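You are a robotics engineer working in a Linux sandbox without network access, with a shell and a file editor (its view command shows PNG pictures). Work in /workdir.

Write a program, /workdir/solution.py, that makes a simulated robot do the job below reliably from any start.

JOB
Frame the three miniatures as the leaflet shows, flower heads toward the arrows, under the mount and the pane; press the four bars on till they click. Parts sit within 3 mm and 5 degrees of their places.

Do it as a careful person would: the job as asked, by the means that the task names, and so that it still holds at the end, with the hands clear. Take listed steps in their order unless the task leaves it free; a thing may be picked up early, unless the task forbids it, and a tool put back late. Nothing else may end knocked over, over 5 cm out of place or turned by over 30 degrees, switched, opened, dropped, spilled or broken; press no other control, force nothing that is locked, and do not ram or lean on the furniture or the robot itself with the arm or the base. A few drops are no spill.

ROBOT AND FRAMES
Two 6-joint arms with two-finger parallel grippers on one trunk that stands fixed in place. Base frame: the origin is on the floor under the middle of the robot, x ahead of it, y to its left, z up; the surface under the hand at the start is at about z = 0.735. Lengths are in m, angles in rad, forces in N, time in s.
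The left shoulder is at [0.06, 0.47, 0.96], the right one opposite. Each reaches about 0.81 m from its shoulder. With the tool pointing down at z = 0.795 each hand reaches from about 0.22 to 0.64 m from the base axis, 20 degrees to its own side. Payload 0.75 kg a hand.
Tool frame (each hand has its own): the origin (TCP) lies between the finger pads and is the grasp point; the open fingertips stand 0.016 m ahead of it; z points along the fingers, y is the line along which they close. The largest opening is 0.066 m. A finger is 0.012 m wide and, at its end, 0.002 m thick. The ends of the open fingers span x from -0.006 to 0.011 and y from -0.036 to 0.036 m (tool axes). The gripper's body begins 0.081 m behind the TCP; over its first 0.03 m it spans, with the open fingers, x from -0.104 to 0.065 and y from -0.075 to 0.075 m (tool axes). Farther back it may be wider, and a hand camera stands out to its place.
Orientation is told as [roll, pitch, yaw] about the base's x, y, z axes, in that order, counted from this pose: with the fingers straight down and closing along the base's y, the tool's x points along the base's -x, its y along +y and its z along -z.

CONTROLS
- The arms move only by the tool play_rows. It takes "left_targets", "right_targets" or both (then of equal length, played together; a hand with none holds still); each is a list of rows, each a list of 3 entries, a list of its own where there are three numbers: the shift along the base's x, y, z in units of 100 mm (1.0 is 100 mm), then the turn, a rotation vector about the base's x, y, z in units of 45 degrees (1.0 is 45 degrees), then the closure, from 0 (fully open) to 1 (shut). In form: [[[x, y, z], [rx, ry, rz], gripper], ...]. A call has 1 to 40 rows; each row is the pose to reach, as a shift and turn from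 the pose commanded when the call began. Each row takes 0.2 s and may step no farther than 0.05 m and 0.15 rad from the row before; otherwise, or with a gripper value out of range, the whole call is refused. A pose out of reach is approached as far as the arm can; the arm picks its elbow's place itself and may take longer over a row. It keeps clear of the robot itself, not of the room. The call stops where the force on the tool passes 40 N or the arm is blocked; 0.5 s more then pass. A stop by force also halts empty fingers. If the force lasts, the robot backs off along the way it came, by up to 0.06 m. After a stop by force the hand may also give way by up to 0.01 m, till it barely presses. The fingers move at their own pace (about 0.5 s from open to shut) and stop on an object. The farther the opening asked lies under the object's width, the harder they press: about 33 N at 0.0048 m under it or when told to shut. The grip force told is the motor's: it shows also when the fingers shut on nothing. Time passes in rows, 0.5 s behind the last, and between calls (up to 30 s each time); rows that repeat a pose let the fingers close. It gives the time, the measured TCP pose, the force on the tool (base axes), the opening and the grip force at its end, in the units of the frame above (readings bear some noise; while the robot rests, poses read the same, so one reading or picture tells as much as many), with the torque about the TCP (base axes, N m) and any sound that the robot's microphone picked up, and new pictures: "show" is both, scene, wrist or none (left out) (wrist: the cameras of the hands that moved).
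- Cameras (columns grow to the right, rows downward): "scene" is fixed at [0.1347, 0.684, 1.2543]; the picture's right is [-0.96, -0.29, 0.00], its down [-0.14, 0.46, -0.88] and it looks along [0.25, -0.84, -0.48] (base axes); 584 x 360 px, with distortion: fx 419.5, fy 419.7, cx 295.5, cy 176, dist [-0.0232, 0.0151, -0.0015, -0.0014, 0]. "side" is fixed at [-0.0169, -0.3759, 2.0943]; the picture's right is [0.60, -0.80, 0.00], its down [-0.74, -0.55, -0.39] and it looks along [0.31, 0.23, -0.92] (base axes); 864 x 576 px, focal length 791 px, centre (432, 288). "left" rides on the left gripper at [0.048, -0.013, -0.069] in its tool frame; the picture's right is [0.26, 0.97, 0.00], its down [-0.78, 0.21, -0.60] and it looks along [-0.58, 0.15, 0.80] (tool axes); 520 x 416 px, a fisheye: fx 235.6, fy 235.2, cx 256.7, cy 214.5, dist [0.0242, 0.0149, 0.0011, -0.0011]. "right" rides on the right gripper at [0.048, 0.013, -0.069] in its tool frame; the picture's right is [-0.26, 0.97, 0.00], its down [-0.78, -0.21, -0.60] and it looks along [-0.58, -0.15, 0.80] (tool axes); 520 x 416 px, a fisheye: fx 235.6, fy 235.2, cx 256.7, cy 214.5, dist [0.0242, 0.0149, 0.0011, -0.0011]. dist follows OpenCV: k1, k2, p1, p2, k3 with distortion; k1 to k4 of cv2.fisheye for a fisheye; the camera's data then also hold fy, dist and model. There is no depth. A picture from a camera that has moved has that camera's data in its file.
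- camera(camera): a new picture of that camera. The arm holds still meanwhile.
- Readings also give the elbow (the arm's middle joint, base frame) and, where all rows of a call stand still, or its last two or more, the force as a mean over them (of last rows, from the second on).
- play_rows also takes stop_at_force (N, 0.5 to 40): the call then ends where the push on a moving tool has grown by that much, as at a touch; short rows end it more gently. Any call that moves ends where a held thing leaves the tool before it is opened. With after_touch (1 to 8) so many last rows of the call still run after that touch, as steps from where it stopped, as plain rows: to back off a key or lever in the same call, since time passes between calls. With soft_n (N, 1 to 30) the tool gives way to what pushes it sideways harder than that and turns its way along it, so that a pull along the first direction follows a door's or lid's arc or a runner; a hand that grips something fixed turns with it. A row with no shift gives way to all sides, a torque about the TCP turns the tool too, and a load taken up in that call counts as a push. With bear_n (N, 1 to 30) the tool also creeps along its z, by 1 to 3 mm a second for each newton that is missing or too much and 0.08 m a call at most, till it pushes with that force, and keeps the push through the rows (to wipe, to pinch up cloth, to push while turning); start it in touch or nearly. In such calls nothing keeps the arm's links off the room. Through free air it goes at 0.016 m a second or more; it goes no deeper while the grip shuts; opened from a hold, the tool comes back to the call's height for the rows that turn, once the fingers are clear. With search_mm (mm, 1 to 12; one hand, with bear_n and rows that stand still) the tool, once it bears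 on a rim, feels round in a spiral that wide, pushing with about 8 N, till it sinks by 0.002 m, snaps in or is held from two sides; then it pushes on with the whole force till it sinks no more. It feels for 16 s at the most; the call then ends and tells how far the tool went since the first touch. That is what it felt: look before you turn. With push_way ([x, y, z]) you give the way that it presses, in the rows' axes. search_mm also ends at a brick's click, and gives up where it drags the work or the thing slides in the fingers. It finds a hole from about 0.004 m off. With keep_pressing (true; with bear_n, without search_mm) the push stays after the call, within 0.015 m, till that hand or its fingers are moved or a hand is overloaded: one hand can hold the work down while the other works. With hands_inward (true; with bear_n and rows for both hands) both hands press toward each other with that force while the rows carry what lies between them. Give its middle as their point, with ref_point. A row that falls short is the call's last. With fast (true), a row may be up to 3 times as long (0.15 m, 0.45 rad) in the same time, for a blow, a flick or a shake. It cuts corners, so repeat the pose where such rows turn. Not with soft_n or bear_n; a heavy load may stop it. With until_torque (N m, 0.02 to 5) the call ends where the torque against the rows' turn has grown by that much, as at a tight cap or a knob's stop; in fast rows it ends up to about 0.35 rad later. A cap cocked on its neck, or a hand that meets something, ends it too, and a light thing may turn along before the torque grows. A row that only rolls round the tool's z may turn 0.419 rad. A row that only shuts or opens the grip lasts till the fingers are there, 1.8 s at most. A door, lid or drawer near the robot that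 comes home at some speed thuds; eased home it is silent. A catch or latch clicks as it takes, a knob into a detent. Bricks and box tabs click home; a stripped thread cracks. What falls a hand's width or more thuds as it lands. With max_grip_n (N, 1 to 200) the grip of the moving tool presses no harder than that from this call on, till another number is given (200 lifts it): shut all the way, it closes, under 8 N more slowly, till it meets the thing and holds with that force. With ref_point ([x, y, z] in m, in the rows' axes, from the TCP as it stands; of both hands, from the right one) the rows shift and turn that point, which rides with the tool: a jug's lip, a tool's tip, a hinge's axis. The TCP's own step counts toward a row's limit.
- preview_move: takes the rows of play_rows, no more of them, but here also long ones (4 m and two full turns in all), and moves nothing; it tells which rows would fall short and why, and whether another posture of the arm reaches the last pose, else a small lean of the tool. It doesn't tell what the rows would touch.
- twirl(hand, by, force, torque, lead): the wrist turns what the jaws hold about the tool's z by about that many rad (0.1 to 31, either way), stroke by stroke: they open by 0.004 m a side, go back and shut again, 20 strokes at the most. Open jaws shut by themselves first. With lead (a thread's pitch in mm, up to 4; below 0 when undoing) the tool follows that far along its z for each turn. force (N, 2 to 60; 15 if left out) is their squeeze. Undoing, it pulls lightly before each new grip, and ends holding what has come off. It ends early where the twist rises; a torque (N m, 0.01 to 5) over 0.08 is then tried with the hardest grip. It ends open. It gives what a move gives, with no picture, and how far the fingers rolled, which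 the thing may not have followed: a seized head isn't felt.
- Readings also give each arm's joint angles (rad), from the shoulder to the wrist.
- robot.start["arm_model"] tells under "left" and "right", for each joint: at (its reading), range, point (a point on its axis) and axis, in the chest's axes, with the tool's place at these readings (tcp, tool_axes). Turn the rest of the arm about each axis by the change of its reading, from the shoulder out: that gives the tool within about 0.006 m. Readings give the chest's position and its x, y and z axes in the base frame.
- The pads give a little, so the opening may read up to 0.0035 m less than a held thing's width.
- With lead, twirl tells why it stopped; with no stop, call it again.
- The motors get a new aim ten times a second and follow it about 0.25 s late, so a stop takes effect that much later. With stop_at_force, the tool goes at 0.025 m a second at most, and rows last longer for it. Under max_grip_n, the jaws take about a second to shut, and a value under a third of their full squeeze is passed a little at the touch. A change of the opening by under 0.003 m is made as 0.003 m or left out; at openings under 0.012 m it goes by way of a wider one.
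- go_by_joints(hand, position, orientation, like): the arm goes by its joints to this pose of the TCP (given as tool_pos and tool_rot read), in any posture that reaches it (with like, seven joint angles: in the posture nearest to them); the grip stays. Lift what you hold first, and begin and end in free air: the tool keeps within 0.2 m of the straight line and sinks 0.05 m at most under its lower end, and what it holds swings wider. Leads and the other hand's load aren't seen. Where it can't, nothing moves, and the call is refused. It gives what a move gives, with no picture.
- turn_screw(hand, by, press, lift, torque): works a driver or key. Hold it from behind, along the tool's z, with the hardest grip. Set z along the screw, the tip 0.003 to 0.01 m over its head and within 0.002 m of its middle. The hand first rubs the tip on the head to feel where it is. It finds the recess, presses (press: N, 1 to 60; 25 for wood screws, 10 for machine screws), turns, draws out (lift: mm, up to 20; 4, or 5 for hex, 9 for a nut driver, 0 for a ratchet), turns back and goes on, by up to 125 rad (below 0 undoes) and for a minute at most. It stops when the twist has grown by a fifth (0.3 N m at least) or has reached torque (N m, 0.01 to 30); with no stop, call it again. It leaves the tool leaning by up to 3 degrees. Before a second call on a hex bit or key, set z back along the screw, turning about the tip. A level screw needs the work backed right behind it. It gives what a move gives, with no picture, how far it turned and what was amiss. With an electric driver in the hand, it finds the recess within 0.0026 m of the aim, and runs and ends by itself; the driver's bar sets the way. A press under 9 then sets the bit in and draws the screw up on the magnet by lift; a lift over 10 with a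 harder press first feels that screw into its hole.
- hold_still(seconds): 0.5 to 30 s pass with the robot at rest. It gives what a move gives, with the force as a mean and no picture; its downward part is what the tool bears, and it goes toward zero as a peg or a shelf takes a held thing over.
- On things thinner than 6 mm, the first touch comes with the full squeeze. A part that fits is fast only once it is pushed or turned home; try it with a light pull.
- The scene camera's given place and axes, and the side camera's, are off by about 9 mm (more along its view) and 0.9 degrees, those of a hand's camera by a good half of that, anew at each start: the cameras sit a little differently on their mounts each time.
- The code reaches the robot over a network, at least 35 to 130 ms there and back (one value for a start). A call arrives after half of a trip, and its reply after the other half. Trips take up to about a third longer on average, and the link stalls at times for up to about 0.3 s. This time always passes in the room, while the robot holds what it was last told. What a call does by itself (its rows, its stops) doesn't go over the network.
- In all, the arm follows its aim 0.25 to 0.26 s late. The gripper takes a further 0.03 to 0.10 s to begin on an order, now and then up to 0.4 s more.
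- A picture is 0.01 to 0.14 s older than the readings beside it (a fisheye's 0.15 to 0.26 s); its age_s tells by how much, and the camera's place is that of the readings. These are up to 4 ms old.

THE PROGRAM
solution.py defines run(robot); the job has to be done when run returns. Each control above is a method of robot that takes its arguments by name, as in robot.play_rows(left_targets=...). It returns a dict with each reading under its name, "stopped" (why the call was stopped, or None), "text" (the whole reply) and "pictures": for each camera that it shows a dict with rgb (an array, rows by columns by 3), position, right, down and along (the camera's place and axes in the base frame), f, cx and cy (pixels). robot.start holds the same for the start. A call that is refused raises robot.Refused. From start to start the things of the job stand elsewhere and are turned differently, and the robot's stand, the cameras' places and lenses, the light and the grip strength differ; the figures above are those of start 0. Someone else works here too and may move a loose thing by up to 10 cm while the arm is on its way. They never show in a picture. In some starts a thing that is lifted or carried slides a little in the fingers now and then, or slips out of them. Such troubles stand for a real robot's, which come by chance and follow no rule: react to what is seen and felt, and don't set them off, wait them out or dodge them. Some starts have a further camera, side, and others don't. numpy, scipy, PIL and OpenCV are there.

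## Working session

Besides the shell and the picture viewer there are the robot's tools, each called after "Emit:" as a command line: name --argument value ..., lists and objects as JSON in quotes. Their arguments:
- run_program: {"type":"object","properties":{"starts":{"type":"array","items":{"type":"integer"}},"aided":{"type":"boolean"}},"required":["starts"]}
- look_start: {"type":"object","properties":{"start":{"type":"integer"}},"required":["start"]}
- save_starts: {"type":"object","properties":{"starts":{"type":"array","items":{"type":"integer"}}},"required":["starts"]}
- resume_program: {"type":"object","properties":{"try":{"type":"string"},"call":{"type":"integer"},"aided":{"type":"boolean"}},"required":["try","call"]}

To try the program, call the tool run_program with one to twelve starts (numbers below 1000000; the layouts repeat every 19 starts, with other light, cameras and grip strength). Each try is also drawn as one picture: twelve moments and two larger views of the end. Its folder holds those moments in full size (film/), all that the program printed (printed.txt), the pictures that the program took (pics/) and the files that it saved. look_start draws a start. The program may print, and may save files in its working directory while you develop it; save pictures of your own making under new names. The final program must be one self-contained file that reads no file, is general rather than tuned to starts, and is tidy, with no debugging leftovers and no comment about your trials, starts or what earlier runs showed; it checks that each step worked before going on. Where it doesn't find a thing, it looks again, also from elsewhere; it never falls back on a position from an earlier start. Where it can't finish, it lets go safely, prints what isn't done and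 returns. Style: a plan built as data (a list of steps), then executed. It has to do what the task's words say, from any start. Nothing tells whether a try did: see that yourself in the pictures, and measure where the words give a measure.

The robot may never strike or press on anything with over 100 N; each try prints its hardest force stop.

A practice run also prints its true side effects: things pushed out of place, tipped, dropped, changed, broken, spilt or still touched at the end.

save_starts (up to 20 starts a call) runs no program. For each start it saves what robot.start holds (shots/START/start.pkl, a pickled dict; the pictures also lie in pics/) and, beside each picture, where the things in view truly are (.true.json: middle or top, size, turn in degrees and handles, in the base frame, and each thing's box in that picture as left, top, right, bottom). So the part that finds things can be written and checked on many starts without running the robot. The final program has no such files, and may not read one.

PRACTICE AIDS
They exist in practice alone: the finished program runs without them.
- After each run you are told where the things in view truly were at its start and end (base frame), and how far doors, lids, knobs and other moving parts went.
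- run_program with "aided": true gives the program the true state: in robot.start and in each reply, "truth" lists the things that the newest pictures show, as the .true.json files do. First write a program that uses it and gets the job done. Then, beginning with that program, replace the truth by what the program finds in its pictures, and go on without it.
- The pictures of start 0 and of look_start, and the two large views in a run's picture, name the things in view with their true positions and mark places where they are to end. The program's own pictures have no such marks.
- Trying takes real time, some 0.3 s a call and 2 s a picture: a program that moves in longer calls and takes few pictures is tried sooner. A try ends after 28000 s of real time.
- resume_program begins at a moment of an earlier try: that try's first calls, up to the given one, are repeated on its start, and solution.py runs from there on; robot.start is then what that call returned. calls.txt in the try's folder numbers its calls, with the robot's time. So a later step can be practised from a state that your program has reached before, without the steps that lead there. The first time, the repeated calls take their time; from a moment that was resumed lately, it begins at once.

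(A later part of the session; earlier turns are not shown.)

```bash
cd /workdir; sed -n 470,674p runs/048_start280/log.txt | cut -c1-200 | grep -v "^ L" | cut -c1-150
```

```text
     held [ 1.  -0.  -0.8] [-0.5 -1.6  0. ]  part [-0.8  0.1  6.9] [-0.1  1.  -0.1] F [ 9.5 11.6 -0.5] w 20.0
     held [ 1.  -0.  -0.8] [-0.5 -1.6  0. ]  part [-0.8  0.1  6.7] [-0.2  1.  -0.2] F [1.2 2.9 4.4] w 20.0
     held [ 1.  -0.  -0.8] [-0.5 -1.6  0. ]  part [-0.7  0.1  6.3] [-0.2  1.  -0.2] F [1.9 1.2 5.8] w 20.0
   ->lower False
     held [ 1.  -0.  -0.8] [-0.5 -1.6  0. ]  part [-0.4 -0.5  8.3] [0.1 0.6 0.1] F [ 0.6  0.1 -1.1] w 20.0
     held [ 1.  -0.  -0.8] [-0.5 -1.6  0. ]  part [-0.4 -0.3  8.8] [ 0.2  0.6 -0.1] F [ 5.8  5.  -3. ] w 20.0
     held [ 1.  -0.  -0.8] [-0.5 -1.6  0. ]  part [-0.7 -0.2  6.8] [ 0.6  0.4 -0.3] F [ -8.8 -13.6   5.3] w 20.0
     held [ 1.  -0.  -0.8] [-0.5 -1.6  0. ]  part [-0.8 -0.7  6.6] [ 0.5  0.5 -0.3] F [-0.2  0.4  0.4] w 20.0
     held [ 1.  -0.  -0.8] [-0.5 -1.6  0. ]  part [-0.7 -0.7  6.5] [ 0.5  0.5 -0.4] F [5.3 8.1 0.8] w 20.0
   ->lower False
     held [ 1.3  0.  -1.2] [-0.6 -1.4  0.3]  part [0.7 0.1 7.6] [ 0.7 -0.1 -0.1] F [-2.7 -5.  -3.4] w 20.0
     held [ 1.3  0.  -1.2] [-0.6 -1.4  0.3]  part [-0.2 -0.7  6.1] [ 0.2  0.1 -0.3] F [ 6.9  9.4 -1.7] w 20.0
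     held [ 1.3  0.  -1.2] [-0.6 -1.4  0.3]  part [-0.3 -0.7  5.1] [ 0.2  0.3 -0.2] F [ 8.  11.4  0.5] w 20.0
     held [ 1.3  0.  -1.2] [-0.6 -1.4  0.3]  part [-0.3 -0.6  4.2] [ 0.2  0.4 -0.1] F [ 9.8 13.2 -0.5] w 20.0
     held [ 1.3  0.  -1.2] [-0.6 -1.4  0.3]  part [-0.2 -0.6  4.2] [ 0.2  0.4 -0.1] F [ 6.4  9.4 -0.7] w 20.0
     held [ 1.3  0.  -1.2] [-0.6 -1.4  0.3]  part [-0.2 -0.6  4.1] [ 0.2  0.4 -0.1] F [6.8 7.9 0. ] w 20.0
     held [ 1.3  0.  -1.2] [-0.6 -1.4  0.3]  part [-0.2 -0.6  4.1] [ 0.2  0.4 -0.1] F [ 5.2  7.3 -0.1] w 20.0
     held [ 1.3  0.  -1.2] [-0.6 -1.4  0.3]  part [-0.2 -0.6  4.1] [ 0.1  0.5 -0.1] F [ 5.   6.9 -0.7] w 20.0
     held [ 1.3  0.  -1.2] [-0.6 -1.4  0.3]  part [-0.2 -0.6  4.1] [ 0.1  0.5 -0.1] F [ 4.6  6.5 -0.2] w 20.0
     held [ 1.3  0.  -1.2] [-0.6 -1.4  0.3]  part [-0.2 -0.6  4. ] [ 0.1  0.5 -0. ] F [ 4.6  5.  -0.6] w 20.0
   ->lower True
   released: seated False misfit [1.7 1.7 6.3]
== pick second short bar right grip [13.2  0.  18.4] lean 20 roll 0 on table from [469.  -38.  764.3] to [469.  -38.  764.3]
     tool [ 0.3  0.2 73.6] [0.8 6.3 0.5] w 32.1
     tool [ 0.8  1.5 35.5] [-2.9 -0.2 -0.3] w 32.1
     tool [-0.   0.3 14.9] [-3.3 -1.3 -0.6] w 32.1
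     tool [0.3 0.  0.4] [-2.3 -2.2 -0.5] w 32.1
     tool [0.7 0.9 0.4] [ 1.8 -1.8  0. ] w 32.1
     held [ 1.2  0.5 -0.3] [2.2 2.3 0.1] w 20.0
     held [ 1.2  0.5 -0.3] [2.2 2.3 0.1] w 20.0
== lay second short bar right grip [12.1  0.5 19.1] lean 22 roll -2 on frame from [469.1 -35.7 794.4] to [467.4 -38.4 760.4]
     held [-0. -0.  0.] [-0.  0.  0.]  part [ 0.1  2.3 53.9] [-0.2  0.2  0. ] F [ -9.4 -12.7   1. ] w 20.0
     held [-0. -0.  0.] [-0.  0.  0.]  part [ 0.1 -1.2 27.8] [-0.1  0.1  0.1] F [ -8.2 -10.9   3.1] w 20.0
     held [-0. -0.  0.] [-0.  0.  0.]  part [-0.2 -0.4 15.1] [-0.   0.2 -0. ] F [ 3.9  5.4 -1.9] w 20.0
     held [-0. -0.  0.] [-0.  0.  0.]  part [-0.1  0.2 15.4] [ 0.1  0.  -0.1] F [ 2.1  3.7 -3.1] w 20.0
     held [-0. -0.  0.] [-0.  0.  0.]  part [ 1.1  1.3 10.9] [ 0.3 -0.3 -0.2] F [ -8.7 -10.9   4. ] w 20.0
     held [-0. -0.  0.] [-0.  0.  0.]  part [ 0.1  0.6 10.7] [ 0.2  0.  -0.2] F [-3.8 -5.5  5.6] w 20.0
     held [ 0.2 -0.1 -0. ] [-0.2  0.1 -0.1]  part [-0.1  0.3  9.9] [-0.3 -0.1 -0.1] F [ 8.8 11.2  0.6] w 20.0
     held [ 0.2 -0.1 -0. ] [-0.2  0.1 -0.1]  part [-0.6 -1.1  8.9] [-0.6  0.1  0. ] F [-2.4 -2.3  3.2] w 20.0
     held [ 0.2 -0.1 -0. ] [-0.2  0.1 -0.1]  part [-0.4 -0.4  7.5] [-0.4  0.1  0. ] F [2.4 2.4 3.4] w 20.0
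     held [ 0.2 -0.1 -0. ] [-0.2  0.1 -0.1]  part [-0.5  0.1  6.6] [-0.3  0.1 -0. ] F [-1.1 -1.1  4.6] w 20.0
     held [ 0.2 -0.1 -0. ] [-0.2  0.1 -0.1]  part [-0.5  0.1  6.5] [-0.2  0.2 -0. ] F [-3.9 -6.2  4.9] w 20.0
     held [ 0.2 -0.1 -0. ] [-0.2  0.1 -0.1]  part [-0.5  0.   6.4] [-0.2  0.2 -0. ] F [-3.9 -5.7  5.5] w 20.0
   ->lower False
     held [ 0.2 -0.1 -0. ] [-0.2  0.1 -0.1]  part [-0.1 -0.3  8.5] [-0.   0.4 -0.1] F [ 2.7  4.6 -2.3] w 20.0
     held [ 0.2 -0.1 -0. ] [-0.2  0.1 -0.1]  part [-0.2 -0.1  7.1] [ 0.   0.3 -0.1] F [-4.2 -6.9  2.4] w 20.0
     held [ 0.2 -0.1 -0. ] [-0.2  0.1 -0.1]  part [-0.4 -0.3  6.9] [ 0.   0.3 -0.1] F [1.9 1.6 4. ] w 20.0
     held [ 0.2 -0.1 -0. ] [-0.2  0.1 -0.1]  part [-0.5 -0.1  6.5] [-0.   0.3 -0.1] F [-0.3 -0.2  4.8] w 20.0
   ->lower False
     held [ 0.2 -0.1 -0. ] [-0.2  0.1 -0.1]  part [-0.2  0.3  7.9] [-0.2  0.4 -0.2] F [ 4.7  6.4 -1.6] w 20.0
     held [ 0.2 -0.1 -0. ] [-0.2  0.1 -0.1]  part [-0.3 -0.2  6.5] [-0.4  0.4  0.1] F [-2.1 -2.9  5.3] w 20.0
     held [ 0.2 -0.1 -0. ] [-0.2  0.1 -0.1]  part [-0.5 -0.2  6.3] [-0.4  0.6  0. ] F [-1.3 -0.8  4.9] w 20.0
     held [ 0.2 -0.1 -0. ] [-0.2  0.1 -0.1]  part [-0.5 -0.2  6.1] [-0.2  0.7  0.1] F [ 0.  -1.2  5.1] w 20.0
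   ->lower False
     held [ 0.2 -0.1 -0. ] [-0.2  0.1 -0.1]  part [-0.2 -0.1  9.8] [-0.7 -0.4 -0.1] F [ 2.5  4.9 -0.3] w 20.0
     held [ 0.2 -0.1 -0. ] [-0.2  0.1 -0.1]  part [ 0.4 -0.   8.9] [-0.7 -0.7  0.2] F [ 1.5  2.6 -1. ] w 20.0
     held [ 0.2 -0.1 -0. ] [-0.2  0.1 -0.1]  part [-0.2 -0.6  7.1] [-0.3  0.2  0.3] F [-3.1 -6.7  3.4] w 20.0
     held [-0.  -0.2  0.1] [-0.4 -0.  -0.4]  part [-0.5 -0.5  7.3] [-0.5  0.3  0.1] F [-1.6 -3.   4.2] w 20.0
     held [-0.  -0.2  0.1] [-0.4 -0.  -0.4]  part [-0.6 -0.2  6.6] [-0.7  0.2  0. ] F [-5.2 -6.8  5.1] w 20.0
   ->lower False
     held [-0.  -0.2  0.1] [-0.4 -0.  -0.4]  part [-0.6  0.4  8.4] [-0.3 -0.1 -0. ] F [-4.9 -7.7 -2.6] w 20.0
     held [-0.  -0.2  0.1] [-0.4 -0.  -0.4]  part [-0.7  0.5  6.6] [-0.3 -0.1 -0.1] F [-6.1 -7.7  4.1] w 20.0
     held [-0.  -0.2  0.1] [-0.4 -0.  -0.4]  part [-0.7  0.5  6.5] [-0.4 -0.1 -0.1] F [-4.2 -5.1  6.3] w 20.0
     held [-0.  -0.2  0.1] [-0.4 -0.  -0.4]  part [-0.7  0.4  6.3] [-0.4 -0.1 -0.1] F [ -9.6 -13.    7.1] w 20.0
   ->lower False
     held [-0.  -0.2  0.1] [-0.4 -0.  -0.4]  part [-0.2  0.3  9.7] [ 0.1 -0.3 -0.1] F [-3.5 -6.4 -2. ] w 20.0
     held [-0.  -0.2  0.1] [-0.4 -0.  -0.4]  part [-0.6 -1.3  8.1] [-0.3  0.1  0.1] F [ 7.2 11.6  2.4] w 20.0
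     held [-0.  -0.2  0.1] [-0.4 -0.  -0.4]  part [-0.7 -1.4  8. ] [-0.1  0.1  0. ] F [ -9.8 -14.1   5.8] w 20.0
     held [-0.  -0.2  0.1] [-0.4 -0.  -0.4]  part [-1.  -1.7  7.9] [-0.2  0.3 -0.3] F [4.6 6.  0.9] w 20.0
   ->lower False
     held [-0.  -0.2  0.1] [-0.4 -0.  -0.4]  part [-0.2 -0.3 27.7] [-0.1  0.3 -0.2] F [10.5 14.  -5.8] w 20.0
     held [-0.  -0.2  0.1] [-0.4 -0.  -0.4]  part [ 1.1  0.5 15.9] [0.3 0.  0.2] F [ 0.1 -0.6 -0.2] w 20.0
     held [-0.  -0.2  0.1] [-0.4 -0.  -0.4]  part [ 1.1  0.2 12.2] [-0.1 -0.1 -0.3] F [-6.  -8.6  3.1] w 20.0
     held [-0.  -0.2  0.1] [-0.4 -0.  -0.4]  part [-0.4 -0.4 11.3] [-0.3  0.5  0. ] F [5.7 8.1 0. ] w 20.0
   TRUTH purple agapanthus miniature [464.  63. 752.] -90.0 0
     held [-0.  -0.2  0.1] [-0.4 -0.  -0.4]  part [-0.1 -0.4 10.9] [-0.3  0.4  0. ] F [-4.7 -8.   5.7] w 20.0
     held [-0.  -0.2  0.1] [-0.4 -0.  -0.4]  part [-0.  -0.6 10.8] [-0.3  0.4  0.4] F [10.4 12.2  2.1] w 20.0
     held [-0.  -0.2  0.1] [-0.4 -0.  -0.4]  part [ 0.1 -0.6 10.9] [-0.5  0.5  0.4] F [11.  14.4  0.9] w 20.0
   TRUTH triple picture frame [464.  63. 751.] -90.0 0
     held [-0.  -0.2  0.1] [-0.4 -0.  -0.4]  part [ 0.2 -0.5 10.6] [-0.6  0.4  0.3] F [-3.5 -6.8  5.1] w 20.0
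   ->lower False
   TRUTH yellow daisy miniature [463.   4. 752.] -90.0 0
     held [-0.  -0.2  0.1] [-0.4 -0.  -0.4]  part [-1.7  0.5 27.9] [-0.1  0.1 -0.2] F [-1.  -0.7 -6.1] w 20.0
     held [-0.7 -0.2  0.6] [-0.5  0.  -0.5]  part [-1.5 -0.1 15.5] [-0.5  0.3  0. ] F [ 2.9  4.2 -0.9] w 20.0
     held [-1.1 -0.3  1.1] [-0.6  0.1 -0.6]  part [-1.3  0.5 15.8] [-0.6  0.2 -0. ] F [ 5.   6.6 -1.5] w 20.0
     held [ 0.2 -0.3  0.4] [-0.8 -1.9 -0.8]  part [-0.8  0.5 10.7] [-0.7  2.1 -0.1] F [-6.  -8.3  3. ] w 20.0
     held [ 0.2 -0.3  0.4] [-0.8 -1.9 -0.8]  part [-0.8 -0.   7.4] [-0.1 -0.1 -0.1] F [-10.6 -14.1   2.5] w 20.0
     held [ 0.2 -0.3  0.4] [-0.8 -1.9 -0.8]  part [-0.9  0.   6.3] [-0.2  0.2 -0. ] F [ 6.5 10.9  0.7] w 20.0
     held [ 0.2 -0.3  0.4] [-0.8 -1.9 -0.8]  part [-1.  -0.   5.3] [-0.3  0.3 -0.2] F [-4.3 -4.   5.9] w 20.0
     held [ 0.2 -0.3  0.4] [-0.8 -1.9 -0.8]  part [-0.9  0.   5.2] [-0.3  0.3 -0.2] F [-6.5 -7.3  7.8] w 20.0
     held [ 0.2 -0.3  0.4] [-0.8 -1.9 -0.8]  part [-0.8  0.   5.1] [-0.4  0.3 -0.2] F [-6.4 -7.   7.1] w 20.0
   ->lower False
   TRUTH pink cosmos miniature [463. 123. 752.] -90.0 0
   TRUTH clear pane [463.  63. 758.] -90.0 0
   TRUTH long frame bar [427.  62. 767.] -90.0 0
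     held [ 0.2 -0.3  0.4] [-0.8 -1.9 -0.8]  part [-0.6 -0.   8.9] [-0.1  0.1  0. ] F [-2.9 -5.8 -2.9] w 20.0
   TRUTH green window mount [464.  63. 756.] 90.0 0
   TRUTH long frame bar [500.  62. 767.] -90.0 0
     held [ 0.2 -0.3  0.4] [-0.8 -1.9 -0.8]  part [-0.4  0.3  8.5] [-0.1 -0.1 -0. ] F [ 9.9 12.  -2. ] w 20.0
     held [ 0.2 -0.3  0.4] [-0.8 -1.9 -0.8]  part [-0.4 -0.   8.9] [-0.2 -0.2  0. ] F [ 4.   4.8 -1.7] w 20.0
     held [ 0.2 -0.3  0.4] [-0.8 -1.9 -0.8]  part [-0.5 -0.3  8.3] [-0.2 -0.3 -0.1] F [-0.5 -1.4  5.1] w 20.0
     held [ 0.2 -0.3  0.4] [-0.8 -1.9 -0.8]  part [-0.7  0.   6.9] [-0.1 -0.3 -0.1] F [-4.5 -6.2  3.7] w 20.0
     held [ 0.2 -0.3  0.4] [-0.8 -1.9 -0.8]  part [-0.8  0.3  5.6] [-0.1 -0.1  0.2] F [4.9 6.1 0.3] w 20.0
     held [ 0.2 -0.3  0.4] [-0.8 -1.9 -0.8]  part [-0.6  0.1  4. ] [-0.4 -0.1 -0.1] F [6.1 9.6 1.6] w 20.0
     held [ 0.2 -0.3  0.4] [-0.8 -1.9 -0.8]  part [-0.5  0.2  3.3] [-0.5  0.  -0.1] F [ 7.8 11.   0.5] w 20.0
     held [ 0.2 -0.3  0.4] [-0.8 -1.9 -0.8]  part [-0.5  0.5  2.4] [-0.5  0.3  0.3] F [ 9.2 11.5  2. ] w 20.0
   ->lower True
   TRUTH short frame bar [463. 164. 767.] 91.0 0
   TRUTH short frame bar [464. -40. 768.] 89.0 0
   released: seated True misfit [1.7 1.5 4.5]
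== touch second short bar [ 0.   0.  13.2] right lean 15
   tips [-4.4 -3.3 12.4] z 39.90 F [9.7, 10.1, 3.6]
   [ 0.   0.1 -0.1] 5N   [ 0.2  0.4 -0.1] 5N   [0.9 1.2 0. ] 8N   [ 1.1  1.5 -0.1] 8N   [ 1.1  1.4 -0.2] 11N   [ 1.1  1.3 -0.3] 12N   [ 1.   1.2 -0.3]
   [ 0.2  0.2 -1.6] 21N
Done.
robot time 988 real 1668 cpu 164 looks 299
```

```bash
cd /workdir; for f in runs/048_*/log.txt; do echo $f; awk '/^== lay/{l=$0} /released: seated/{split(l,a," "); print "   ", substr(l,8,80), "|", $0}' $f | grep "bar" | grep "on frame" | sed 's/released: seated//; s/ on frame.*|/ |/'; done | cut -c1-140
```

```text
runs/048_start280/log.txt
    first long bar right grip [74.5 -0.  19.1] lean 20 roll -0 |     True misfit [0.4 2.  2.1]
    second long bar right grip [79.1 -0.4 17.3] lean 35 roll -0 |     True misfit [0.7 1.9 3.4]
    first short bar left grip [ 4.   0.1 18.3] lean 1 roll 0 |     True misfit [0.7 0.2 0.3]
    second short bar right grip [13.4 -0.1 18.5] lean 20 roll -0 |     False misfit [1.6 1.2 6.6]
    second short bar right grip [14.9  0.2 19. ] lean 21 roll -0 |     False misfit [1.7 1.7 6.3]
    second short bar right grip [12.1  0.5 19.1] lean 22 roll -2 |     True misfit [1.7 1.5 4.5]
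runs/048_start281/log.txt
    first long bar right grip [52.6 -0.3 18.6] lean 20 roll 1 |     True misfit [ 0.7 -0.   1.5]
    second long bar right grip [-51.9   0.2  18.9] lean 15 roll 1 |     True misfit [0.5 0.4 0.5]
    first short bar left grip [ 6.1  0.3 20. ] lean 1 roll -1 |     True misfit [0.6 0.5 0.6]
    second short bar right grip [ 5.7  0.1 22.4] lean 7 roll 0 |     True misfit [0.3 0.4 0.7]
runs/048_start286/log.txt
    first long bar right grip [ 4.7 -0.6 20.7] lean 5 roll 3 |     True misfit [ 0.5 -0.3  0.7]
    second long bar right grip [-50.3   0.2  19.2] lean 10 roll 0 |     True misfit [ 0.8 -0.2  1.6]
    first short bar right grip [ 3.6 -0.1 18.6] lean -0 roll -0 |     True misfit [0.6 0.2 0.5]
    second short bar right grip [18.1  0.1 19.7] lean 33 roll -0 |     True misfit [ 0.6 -0.1  0. ]
runs/048_start312/log.txt
    first long bar right grip [-69.5   0.4  20.7] lean -0 roll 1 |     True misfit [0.8 0.8 1.1]
    second long bar right grip [12.1 -0.1 17.4] lean 35 roll 0 |     True misfit [0.6 1.2 1.6]
    first short bar right grip [-8.8  0.1 18.8] lean 11 roll 0 |     True misfit [0.2 0.7 0.8]
    second short bar left grip [-4.  -0.2 19.5] lean 1 roll -0 |     True misfit [0.2 1.  1.3]
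runs/048_start313/log.txt
    first long bar right grip [-28.1   0.2  19.5] lean 10 roll 0 |     True misfit [0.8 0.5 1. ]
    second long bar right grip [-10.    0.3  19.2] lean 20 roll 0 |     True misfit [0.4 0.4 1.4]
    first short bar right grip [-16.    0.4  19.9] lean 25 roll 3 |     True misfit [ 0.8 -0.2 -0.2]
    second short bar left grip [-3.   0.1 18.9] lean 14 roll 0 |     True misfit [0.3 0.8 0.9]
runs/048_start314/log.txt
    first long bar right grip [-7.6  0.3 18.9] lean 15 roll 1 |     True misfit [1.2 0.5 1.4]
    second long bar right grip [-9.6  0.3 18.1] lean 25 roll 1 |     True misfit [0.4 1.  2. ]
    first short bar right grip [ 0.1  0.2 18.2] lean 1 roll 0 |     True misfit [0.3 0.5 0.9]
    second short bar left grip [-4.1 -0.  18.9] lean 1 roll 0 |     True misfit [0.8 0.5 1. ]
runs/048_start315/log.txt
    first long bar right grip [ 4.2 -0.1 19.2] lean 0 roll -0 |     True misfit [0.6 0.2 0.9]
    second long bar right grip [-28.2   0.2  19.8] lean 10 roll -0 |     True misfit [0.5 0.2 0.9]
    first short bar right grip [ 2.5 -0.2 19.3] lean 1 roll 0 |     True misfit [0.1 0.4 0.4]
    second short bar left grip [16.   0.3 17.7] lean 34 roll -0 |     True misfit [0.3 0.8 0.9]
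runs/048_start316/log.txt
    first long bar right grip [ 3.6 -0.3 20. ] lean 0 roll 0 |     True misfit [0.2 0.5 0.8]
    second long bar right grip [-42.2  -0.2  21. ] lean -4 roll 0 |     True misfit [ 0.7 -0.4  1.8]
    first short bar right grip [-2.4  0.1 19.6] lean -1 roll -0 |     True misfit [0.3 0.3 0.8]
    second short bar right grip [-13.2   0.2  17.4] lean 25 roll 1 |     True misfit [0.4 0.7 0.8]
runs/048_start317/log.txt
    first long bar right grip [-14.   -0.1  17.5] lean 20 roll 0 |     True misfit [0.7 1.  1.6]
    second long bar right grip [ 9.8 -0.1 18.4] lean 25 roll -0 |     True misfit [0.4 0.9 2.2]
    first short bar right grip [ 1.6 -0.2 19.8] lean 5 roll -0 |     True misfit [1.  0.6 0.7]
    second short bar left grip [ 8.2  0.  19.1] lean 11 roll 1 |     True misfit [0.5 1.1 1.3]
runs/048_start318/log.txt
    first long bar right grip [76.  -0.3 18.4] lean 20 roll 0 |     True misfit [ 0.6 -0.1  1.1]
    second long bar right grip [78.7 -0.1 16.7] lean 35 roll 0 |     True misfit [0.3 0.3 0.5]
    first short bar left grip [-6.5 -0.3 19. ] lean 0 roll -1 |     True misfit [0.3 0.8 0.9]
    second short bar right grip [-13.6   0.2  19.2] lean 19 roll 1 |     True misfit [0.6 0.5 3.1]
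runs/048_start319/log.txt
    first long bar right grip [50.  -0.2 17.9] lean 5 roll -0 |     True misfit [ 1.1 -0.2  1.6]
    second long bar right grip [-51.    0.2  17.4] lean 15 roll 0 |     True misfit [0.4 0.3 1.6]
    first short bar left grip [ 1.3 -0.2 24.9] lean -11 roll 1 |     True misfit [0.6 0.6 1.6]
    second short bar right grip [ 5.4 -0.1 18.5] lean 5 roll 1 |     True misfit [0.9 0.5 0.8]
runs/048_start320/log.txt
    first long bar right grip [-51.4  -0.2  18.7] lean 10 roll -1 |     True misfit [ 0.9 -0.6  2.4]
    second long bar right grip [76.3 -0.  16.8] lean 25 roll 0 |     True misfit [ 0.6 -0.3  1.5]
    first short bar right grip [-5.5 -0.2 21. ] lean -4 roll 0 |     True misfit [0.6 0.1 0.5]
    second short bar left grip [ 5.   0.3 18.7] lean 21 roll -0 |     True misfit [0.4 0.9 1.1]
```

```bash
cd /workdir; ls runs/048_start280 | head -20; ls runs/048_start280/pics | head; ls runs/048_start280/pics | wc -l; cat w/mont.py; cat w/lp.py; cat w/g9.py
```

```text
L001.jpg
L001.pkl
L002.jpg
L002.pkl
L003.jpg
L003.pkl
L004.jpg
L004.pkl
L005.jpg
L005.pkl
L006.jpg
L006.pkl
L007.jpg
L007.pkl
L008.jpg
L008.pkl
L009.jpg
L009.pkl
L010.jpg
L010.pkl
000_left.json
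000_left.png
000_right.json
000_right.png
000_scene.json
000_scene.png
000_side.json
000_side.png
004_right.json
004_right.png
742
import sys
from PIL import Image, ImageDraw
def mont(files,out,cols=3,scale=1.0,crop=None):
    ims=[Image.open(f).convert('RGB') for f in files]
    if crop: ims=[i.crop(crop) for i in ims]
    ims=[i.resize((int(i.width*scale),int(i.height*scale)),Image.LANCZOS) for i in ims]
    w=max(i.width for i in ims);h=max(i.height for i in ims)
    m=Image.new('RGB',(w*min(cols,len(ims)),h*((len(ims)+cols-1)//cols)))
    for k,i in enumerate(ims):
        ImageDraw.Draw(i).text((2,2),files[k].split('/')[-1],fill=(0,255,0)); m.paste(i,((k%cols)*w,(k//cols)*h))
    m.save(out)
if __name__=='__main__':
    a=sys.argv[1:]; crop=None
    if a[3].startswith('crop='): crop=tuple(map(int,a[3][5:].split(','))); a.pop(3)
    mont(a[3:],a[0],int(a[1]),float(a[2]),crop)
exec(open('/workdir/w/rp.py').read())
def load(run,S,n,W=None):
    """A Framer with the scene as it was believed at look n, its hand and view."""
    d=pickle.load(open(f'/workdir/runs/{run}_start{S}/L{n:03d}.pkl','rb'))
    R=W.hands[0].robot if W else Replay(run,S); W=W or Framer(R); K=W.kit; h=W.hands[d['side']=='right']
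    R.set(h.side,d['tool']); R.rep[h.side+'_grip_width']=d['opening']; h.arm.take(R.rep); h.errors[:]=0; h.lens.mount=d['mount']; h.lens.masks={}
    h.errors[9:]=six_of(inv(h.now())@d['tool'])
    W.scene.doubt[h.slot]=W.scene.doubt[:,h.slot]=0; W.scene.doubt[h.slot,h.slot]=block_diag(np.eye(9)*1e-8,spread(.6,.25))
    every={t.name:t for t in [K.table,K.trunk,K.room_wall,K.frame,K.leaflet,*K.boards,*K.parts,*K.upsets]}
    W.scene.things=[]; K.frame.shape=frame_shape()
    for name,(at,holder) in sorted(d['things'].items(),key=lambda kv:kv[1][1] is not None):
        t=every[name]; hold=h if holder=='hand' else every.get(holder)
        W.scene.put(t,inv(hold.now())@at if hold else at,spread(.3,.2),hold)
        if len(t.shape.points): W.scene.spanned=np.vstack([W.scene.spanned,carry(at,t.shape.hull)])
    for name,at in d['seated'].items():
        p=every[name]; p.seats=p.seats or (at,); W.scene.put(p,at,spread(.3,.2),K.frame); W.build_in(p)
    for b in K.boards:
        if b in W.scene.things and b.now()[1,3]*np.sign(np.mean([x.now()[1,3] for x in K.boards if x in W.scene.things])+0)==0: pass
    rgb=cv2.imdecode(d['rgb'],1)
    return W,h,View(h.lens,rgb,d['opening'])
exec(open('/workdir/w/lp.py').read())
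import re
for S in (305,301,308,304,309):
    try: R=Replay('041',S)
    except Exception as e: print(S,'no start',type(e)); continue
    n=0
    for l in open(f'/workdir/runs/041_start{S}/log.txt'):
        if m:=re.match(r' L(\d+)',l): n=int(m[1])
        if m:=re.match(r'== rake (.*?) \[',l):
            W,h,v=load('041',S,n+1); p=next(t for t in W.scene.things if t.name==m[1]); w=raker(W.scene,p,carry(p.now(),p.shape.size*Z_AXIS))[0]; F=W.kit.frame.now()
            print(S,n,m[1],p.now()[:3,3]*1e3,'tilt dir',p.now()[:2,2],'frame',F[:2,3]*1e3,'way',w,end=' ')
            top=carry(p.now(),p.shape.size*Z_AXIS)
            try: print(toucher(W.scene,[top,top+.04*w])[0].side)
            except Trouble as t: print(t)
```

```bash
cd /workdir; cat src/b_shapes.py
```

```text
# ---------------------------------------------------------------- shapes of the things

BRIGHT = unit([1, 1, 1])
DARK = -BRIGHT
WOODEN = unit([1, 0.2, -1])
BROWN = unit([-0.1, -1, -1])
GREENER = unit([-1, 0.95, 0])
TINTED = unit([-1, 0.7, 0.3])
GOLDEN = unit([1, 0.8, -0.6])
GILT_END = unit([0.25, 0.5, -1])
UNSEEN = np.zeros(3)
PANE_TINT = np.array([-0.18, -0.1, -0.08], np.float32)
BURNT = np.log(242 + 10)
FLOWER_HUES = {"pink": unit([0.4, -0.45, 0.05]), "purple": unit([-0.1, -0.2, 0.3]), "yellow": unit([0.6, 0.3, -0.9])}
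FLOWER_RADII = {"pink": 7 * MM, "purple": 9.6 * MM, "yellow": 7 * MM}
FLOWER_HEAD = 4.7 * MM * Y_AXIS


def tint(inner, outer):
    """The step from outer to inner colours across the edge of glass. Where red is burnt out, it goes by green."""
    rise = inner - outer
    rise[..., 0] = np.where(outer[..., 0] > BURNT, rise[..., 1] * PANE_TINT[0] / PANE_TINT[1], rise[..., 0])
    return rise


class Shape:
    """Edge samples and solid boxes of a rigid thing. Built in mm, kept in m.

    Each sample lies on the rim of a face. It has the colour step onto that face for the case that
    the rim is an outline, and for the case that the wall below the rim is in sight. `firm` is the
    size of a clear step, in the logarithm of the colours, and the steps are kept divided by it.
    """

    def __init__(self, firm=0.3, glassy=False, plain=False):
        self.samples, self.boxes = [], []
        self.firm, self.glassy, self.plain = firm, glassy, plain

    def edge(self, start, end, outward, outline, crease=None, drop=0.0, step=3.0, face=Z_AXIS):
        start, end = np.array(start, float), np.array(end, float)
        length = norm(end - start)
        trim = min(1.5, length / 4)
        count = max(1, round((length - 2 * trim) / step))
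        crease = outline if crease is None else crease
        along = (end - start) / length
        for at in trim + (np.arange(count) + 0.5) * (length - 2 * trim) / count:
            self.samples.append(np.r_[(start + at * along) * MM, along, outward, face, outline / self.firm,
                                      crease / self.firm, drop * MM, length / count * MM])

    def rim(self, u0, u1, v0, v1, z, outline, crease=None, drop=0.0, step=3.0, hole=False, sides="uUvV"):
        """The chosen sides of a level rectangle, or of a rectangular hole."""
        lines = {"u": ((u0, v0), (u0, v1), -X_AXIS), "U": ((u1, v0), (u1, v1), X_AXIS),
                 "v": ((u0, v0), (u1, v0), -Y_AXIS), "V": ((u0, v1), (u1, v1), Y_AXIS)}
        for side in sides:
            start, end, outward = lines[side]
            self.edge((*start, z), (*end, z), -outward if hole else outward, outline, crease, drop, step)

    def box(self, u0, u1, v0, v1, z0, z1):
        self.boxes.append(np.array([[u0, v0, z0], [u1, v1, z1]]) * MM)

    def done(self):
        self.samples = np.array(self.samples).reshape(-1, 20)
        self.points, self.along, self.outward, self.face, self.outline, self.crease = (
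            self.samples[:, k:k + 3] for k in range(0, 18, 3))
        self.drop, self.spacing = self.samples[:, 18], self.samples[:, 19]
        self.boxes = np.array(self.boxes).reshape(-1, 2, 3)
        self.size = np.abs(self.points).max(0, initial=0)
        self.corners = self.size * np.array(list(itertools.product((-1, 1), (-1, 1), (0,))))
        extents = np.vstack([self.points, *self.boxes])
        self.hull = np.array(list(itertools.product(*zip(extents.min(0), extents.max(0)))))
        return self

    def topped(self, other, at):
        """This shape with another one lying squarely on it: less the edges that are then covered."""
        upper = other.samples.copy()
        upper[:, :12] = (upper[:, :12].reshape(-1, 3) @ at[:3, :3].T).reshape(-1, 12)
        upper[:, :3] += at[:3, 3]
        boxes = np.sort(carry(at, other.boxes), 1)
        beyond = np.maximum(boxes[:, 0] - self.points[:, None], self.points[:, None] - boxes[:, 1])[..., :2]
        covered = (beyond < MM).all(2).any(1) & (self.points[:, 2] < boxes[:, 1, 2].max())
        shape = Shape()
        shape.samples, shape.boxes = np.vstack([self.samples[~covered], upper]), np.vstack([self.boxes, boxes])
        return shape.done()

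    def likeness(self, inner, outer, contrast):
        """How well the steps from outer to inner colours agree with those of edges: about 1 where they do."""
        if self.glassy:
            off = tint(inner, outer) - PANE_TINT
            return 1.4 * np.exp(-(off * off) @ np.full(3, 1 / 0.13 ** 2, np.float32)) * contrast.any(-1)
        rise, contrast = inner - outer, contrast.astype(np.float32)
        return np.tanh(rise @ contrast if contrast.ndim == 1 else (rise * contrast).sum(1))

    def distance(self, points):
        """How far each point lies outside the boxes."""
        beyond = np.maximum(self.boxes[:, 0] - points[:, None], points[:, None] - self.boxes[:, 1])
        return (norm(np.maximum(beyond, 0), axis=2) + np.minimum(beyond.max(2), 0)).min(1, initial=1.0)

    def hides(self, eye, points, grow):
        """Which points lie behind the boxes (grown by a margin), seen from the eye."""
        way = points - eye
        way = np.where(np.abs(way) < 1e-9, 1e-9, way)[:, None]
        low, high = (self.boxes[:, 0] - grow - eye) / way, (self.boxes[:, 1] + grow - eye) / way
        enter, leave = np.minimum(low, high).max(2), np.maximum(low, high).min(2)
        return ((enter < leave) & (enter < 1) & (leave > 0)).any(1)


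def frame_shape(length=112.35, width=47.15, wall=25.0, floor=13.8, spacer=19.4, rebate_u=96.0, rebate_v=31.0,
                pitch=60.0, notch=13.2, pocket=21.9, label=19.9, label_z=14.0, arrow=12.35, base=1.7, tip=16.05):
    """The frame: u runs to the right, v toward the arrows' tips, z up from the table."""
    shape = Shape(firm=0.8)
    shape.box(-length, length, -width, width, 0, floor)
    middles = (-pitch, 0, pitch)
    cuts = [-length] + [middle + side * notch for middle in middles for side in (-1, 1)] + [length]
    for side, outer, inner in ((-1, "v", "V"), (1, "V", "v")):
        v0, v1 = sorted((side * rebate_v, side * width))
        for u0, u1 in zip(cuts[::2], cuts[1::2]):
            shape.box(u0, u1, v0, v1, floor, wall)
            shape.rim(u0, u1, v0, v1, wall, DARK, BRIGHT, wall, sides=outer)
            shape.rim(max(u0, -rebate_u), min(u1, rebate_u), v0, v1, wall, DARK, BRIGHT, wall - spacer, sides=inner)
            shape.rim(u0, u1, v0, v1, wall, UNSEEN, BRIGHT, wall - floor,
                      sides="u" * (u0 > -length) + "U" * (u1 < length))
        v0, v1 = sorted((side * pocket, side * rebate_v))
        for middle in middles:
            shape.rim(middle - notch, middle + notch, -width, width, floor, DARK, BRIGHT, floor, sides=outer)
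            for way, free in ((-1, "U"), (1, "u")):
                u0, u1 = sorted((middle + way * notch, middle + way * pocket))
                shape.box(u0, u1, v0, v1, floor, spacer)
                shape.rim(u0, u1, v0, v1, spacer, BRIGHT, BRIGHT, spacer - floor, sides=free)
                shape.rim(u0, u1, v0, v1, spacer, UNSEEN, BRIGHT, spacer - floor, sides=inner)
    for side, outer, inner in ((-1, "u", "U"), (1, "U", "u")):
        u0, u1 = sorted((side * rebate_u, side * length))
        shape.box(u0, u1, -rebate_v, rebate_v, floor, wall)
        shape.rim(u0, u1, -width, width, wall, DARK, BRIGHT, wall, sides=outer)
        shape.rim(u0, u1, -rebate_v, rebate_v, wall, DARK, BRIGHT, wall - spacer, sides=inner)
    cuts = [-rebate_u] + [middle + side * pocket for middle in middles for side in (-1, 1)] + [rebate_u]
    for u0, u1 in zip(cuts[::2], cuts[1::2]):
        shape.box(u0, u1, -rebate_v, rebate_v, floor, spacer)
        shape.rim(u0, u1, -pocket, pocket, spacer, UNSEEN, BRIGHT, spacer - floor,
                  sides="u" * (u0 > -rebate_u) + "U" * (u1 < rebate_u))
    for middle in middles:
        shape.rim(middle - label, middle + label, -label, label, label_z, BRIGHT)
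        corners = np.array([(middle - arrow, base, label_z), (middle + arrow, base, label_z), (middle, tip, label_z)])
        for start, end in zip(corners, np.roll(corners, -1, 0)):
            shape.edge(start, end, unit(np.cross(end - start, Z_AXIS)), DARK, step=2)
    for u, v in itertools.product((-1, 1), repeat=2):
        for pin_u, pin_v in ((85 * u, 37 * v), (102 * u, 15 * v)):
            shape.box(pin_u - 3, pin_u + 3, pin_v - 3, pin_v + 3, wall, wall + 6)
    return shape.done()


def table_shape():
    shape = Shape(plain=True)
    shape.box(0, 1000, -1000, 1000, -20, 0)
    return shape.done()


def room_wall_shape():
    shape = Shape(plain=True)
    shape.box(-2000, 2000, 0, 500, -2000, 2000)
    return shape.done()


def trunk_shape():
    """The robot's own platform and the columns of its arms, in the base frame."""
    shape = Shape(plain=True)
    shape.box(0, 176, -800, 800, 0, 817)
    for side in (-470, 470):
        shape.box(0, 167, side - 112, side + 112, 0, 1100)
    return shape.done()


def board_shape(u=140.0, v=125.0, top=6.0, stands=False):
    """A board, bare or with the stands for the miniatures (toward -v) and the rails for the sheets."""
    shape = Shape(firm=0.25, plain=True)
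    shape.box(-u, u, -v, v, 0, top)
    shape.rim(-u, u, -v, v, top, WOODEN, WOODEN, top, step=6)
    if stands:
        for middle in (-80, 0, 80):
            shape.box(middle - 12, middle + 12, -98, -72, top, 11)
        for rail_u, rail_v in itertools.product((-60, 60), (0, 90)):
            shape.box(rail_u - 3, rail_u + 3, rail_v - 25, rail_v + 25, top, 14)
    return shape.done()


MINIATURE_STANDS = [flat(u * MM, -85 * MM, 11 * MM, yaw) for u in (-80, 0, 80) for yaw in np.arange(8) * 45 * DEG]
SHEET_STANDS = [flat(u * MM, v * MM, z * MM, yaw) for v, z, shift in ((-85, 11, 40), (0, 14, 25), (90, 14, 25))
                for u in (-shift, 0, shift) for yaw in (0, np.pi)]
DRAWN_WINDOWS = np.array([(u, 66.5, 0) for u in (125.5, 151.5, 177.5)]) * MM


def leaflet_shape(u=210.0, v=305.0):
    """The leaflet's sheet with its drawing from above: u runs to the right and v up from the middle of its foot."""
    shape = Shape()
    shape.box(-u, u, 0, v, -60, 0)
    shape.rim(-u, u, 2, v / 2, 0, BRIGHT, step=6, sides="uUv")
    shape.rim(105.6, 197, 46.8, 86.2, 0, DARK)
    return shape.done()


def miniature_shape(inlaid=False, half=21.0, top=6.0):
    """A miniature on its own, or in its pocket, where it is too loose to tell the frame's place."""
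    shape = Shape()
    shape.box(-half, half, -half, half, 0, top)
    if not inlaid:
        shape.rim(-half, half, -half, half, top, BRIGHT, BRIGHT, step=1.5)
    return shape.done()


def mount_shape(inlaid=False, u=95.0, v=30.0, top=2.0, window=19.0, pitch=60.0):
    """The mount before any ground, or inlaid, when its windows show the white miniatures."""
    shape = Shape(firm=0.4 if inlaid else 0.2)
    if not inlaid:
        shape.rim(-u, u, -v, v, top, GREENER, BRIGHT, top)
    for middle in (-pitch, 0, pitch):
        for rim in ((top, DARK, UNSEEN), (0, UNSEEN, DARK)) if inlaid else ((top, GREENER, BRIGHT, top),):
            shape.rim(middle - window, middle + window, -window, window, *rim, hole=True, step=2)
    cuts = [-u] + [middle + side * window for middle in (-pitch, 0, pitch) for side in (-1, 1)]
    for u0, u1 in zip(cuts[::2], cuts[1::2] + [u]):
        shape.box(u0, u1, -window, window, 0, top)
    shape.box(-u, u, -v, -window, 0, top)
    shape.box(-u, u, window, v, 0, top)
    return shape.done()


def pane_shape(u=95.0, v=30.0, top=2.0):
    shape = Shape(glassy=True)
    shape.box(-u, u, -v, v, 0, top)
    shape.rim(-u, u, -v, v, top, TINTED, UNSEEN, step=2)
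    shape.rim(-u, u, -v, v, 0, UNSEEN, TINTED, step=2)
    return shape.done()


def bar_shape(u, inlaid=False, v=10.2, body=12.6, top=13.2, gold=6.4):
    """A bar before a light ground, or before the frame, where only its gilt strip stands out."""
    shape, step = Shape(firm=0.55), 3 if u > 50 else 2
    shape.box(-u, u, -v, v, 0, body)
    shape.rim(-u, u, -gold, gold, top, GOLDEN, sides="vV", step=step)
    shape.rim(-u, u, -gold, gold, top, GILT_END, sides="uU", step=1.5)
    if not inlaid:
        shape.rim(-u, u, -v, v, 0, UNSEEN, DARK, sides="vV", step=step)
        shape.rim(-u, u, -v, v, 0, UNSEEN, DARK, sides="uU", step=1.5)
        shape.rim(-u, u, -v, v, body, DARK, BRIGHT, body, sides="vV", step=step)
    return shape.done()


def fallen_bar_shape(u, v, top):
    shape, step = Shape(firm=0.55), 3 if u > 50 else 2
    shape.box(-u, u, -v, v, 0, top)
    for sides, spacing in (("vV", step), ("uU", 1.5)):
        shape.rim(-u, u, -v, v, 0, UNSEEN, BROWN, sides=sides, step=spacing)
        shape.rim(-u, u, -v, v, top, BROWN, UNSEEN, sides=sides, step=spacing)
    return shape.done()


def fallen_bar_sketch(u, v=11.0, middle=8.0):
    """About the outline of a fallen bar from any side."""
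    shape = Shape()
    shape.rim(-u, u, -v, v, middle, BROWN, sides="vV")
    shape.rim(-u, u, -v, v, middle, BROWN, sides="uU", step=1.2)
    return shape.done()


FINGERTIPS = np.array([3.8, 0.0, 16.0]) * MM
FINGER_SOLIDS = [np.array(corners) * MM for corners in (
    [(8.9, 0.2, 16), (-1.3, 0, 16), (18.4, 25.7, -36), (18.4, 5.2, -36), (-37.6, 10, -84), (-37.6, 28, -84)],
    [(x, y, z) for x, z in ((26.7, -45.2), (21.3, -39.9), (14, -39.9), (26.7, -52.7), (-37.6, -84)) for y in (8.2, 28)],
    [(x, y, z) for x, z in ((18, -49), (26, -81), (-37, -81)) for y in (12, 28)])]
PALM_SOLID = np.array(list(itertools.product((-60, 40), (-75, 75), (-78.3, -120)))) * MM


def fingers_shape(opening):
    """The outlines of both fingers as the hand's camera sees them, in the tool's frame."""
    shape = Shape()
    facing = unit([0.5, 0, -0.8])
    for side in (-1, 1):
        near, far, back, belly = (np.array([x, side * (opening / MM / 2 + y), z]) for x, y, z in (
            (8.9, 0.2, 16), (-1.3, 0, 16), (14.9, 16.3, -16.8), (-19.8, 5.1, -35)))
        shape.edge(near, back, unit([0.3, side, 0.4]), DARK, step=1.7, face=facing)
        shape.edge(far, belly, unit([-0.3, -side, 0]), DARK, step=1.7, face=facing)
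        shape.edge(near, far, -side * Y_AXIS, DARK, step=1.5, face=facing)
    return shape.done()


def gripper_points(opening):
    """Points on the fingers, then points on the camera, the gripper's body and the wrist (tool's frame)."""
    fingers = [(x, side * (opening / MM / 2 + y), 16 - up)
               for up in (0, 3, 6, 9, 12, 16, 22, 30, 40, 52) for side in (-1, 1)
               for x in np.linspace(-1.3 - 0.36 * up, 8.9 + 0.18 * up, 3) for y in (0.1 * up, 2 + 0.46 * up)]
    body = [*itertools.product((30, 68), (-33, 0, 33), (-55, -81)),
            *itertools.product((-104, -50, 0, 65), (-75, -25, 25, 75), (-81,)),
            *itertools.product((-104, 65), (-75, 75), (-130,)), *itertools.product((-50, 50), (-50, 50), (-230,))]
    return np.array(fingers) * MM, np.array(body) * MM
```

```bash
cd /workdir; d=runs/048_start280; python3 w/mont.py /tmp/m.png 2 0.9 $d/L172.jpg $d/L180.jpg $d/L186.jpg $d/L187.jpg
```

```text
(no output)
```

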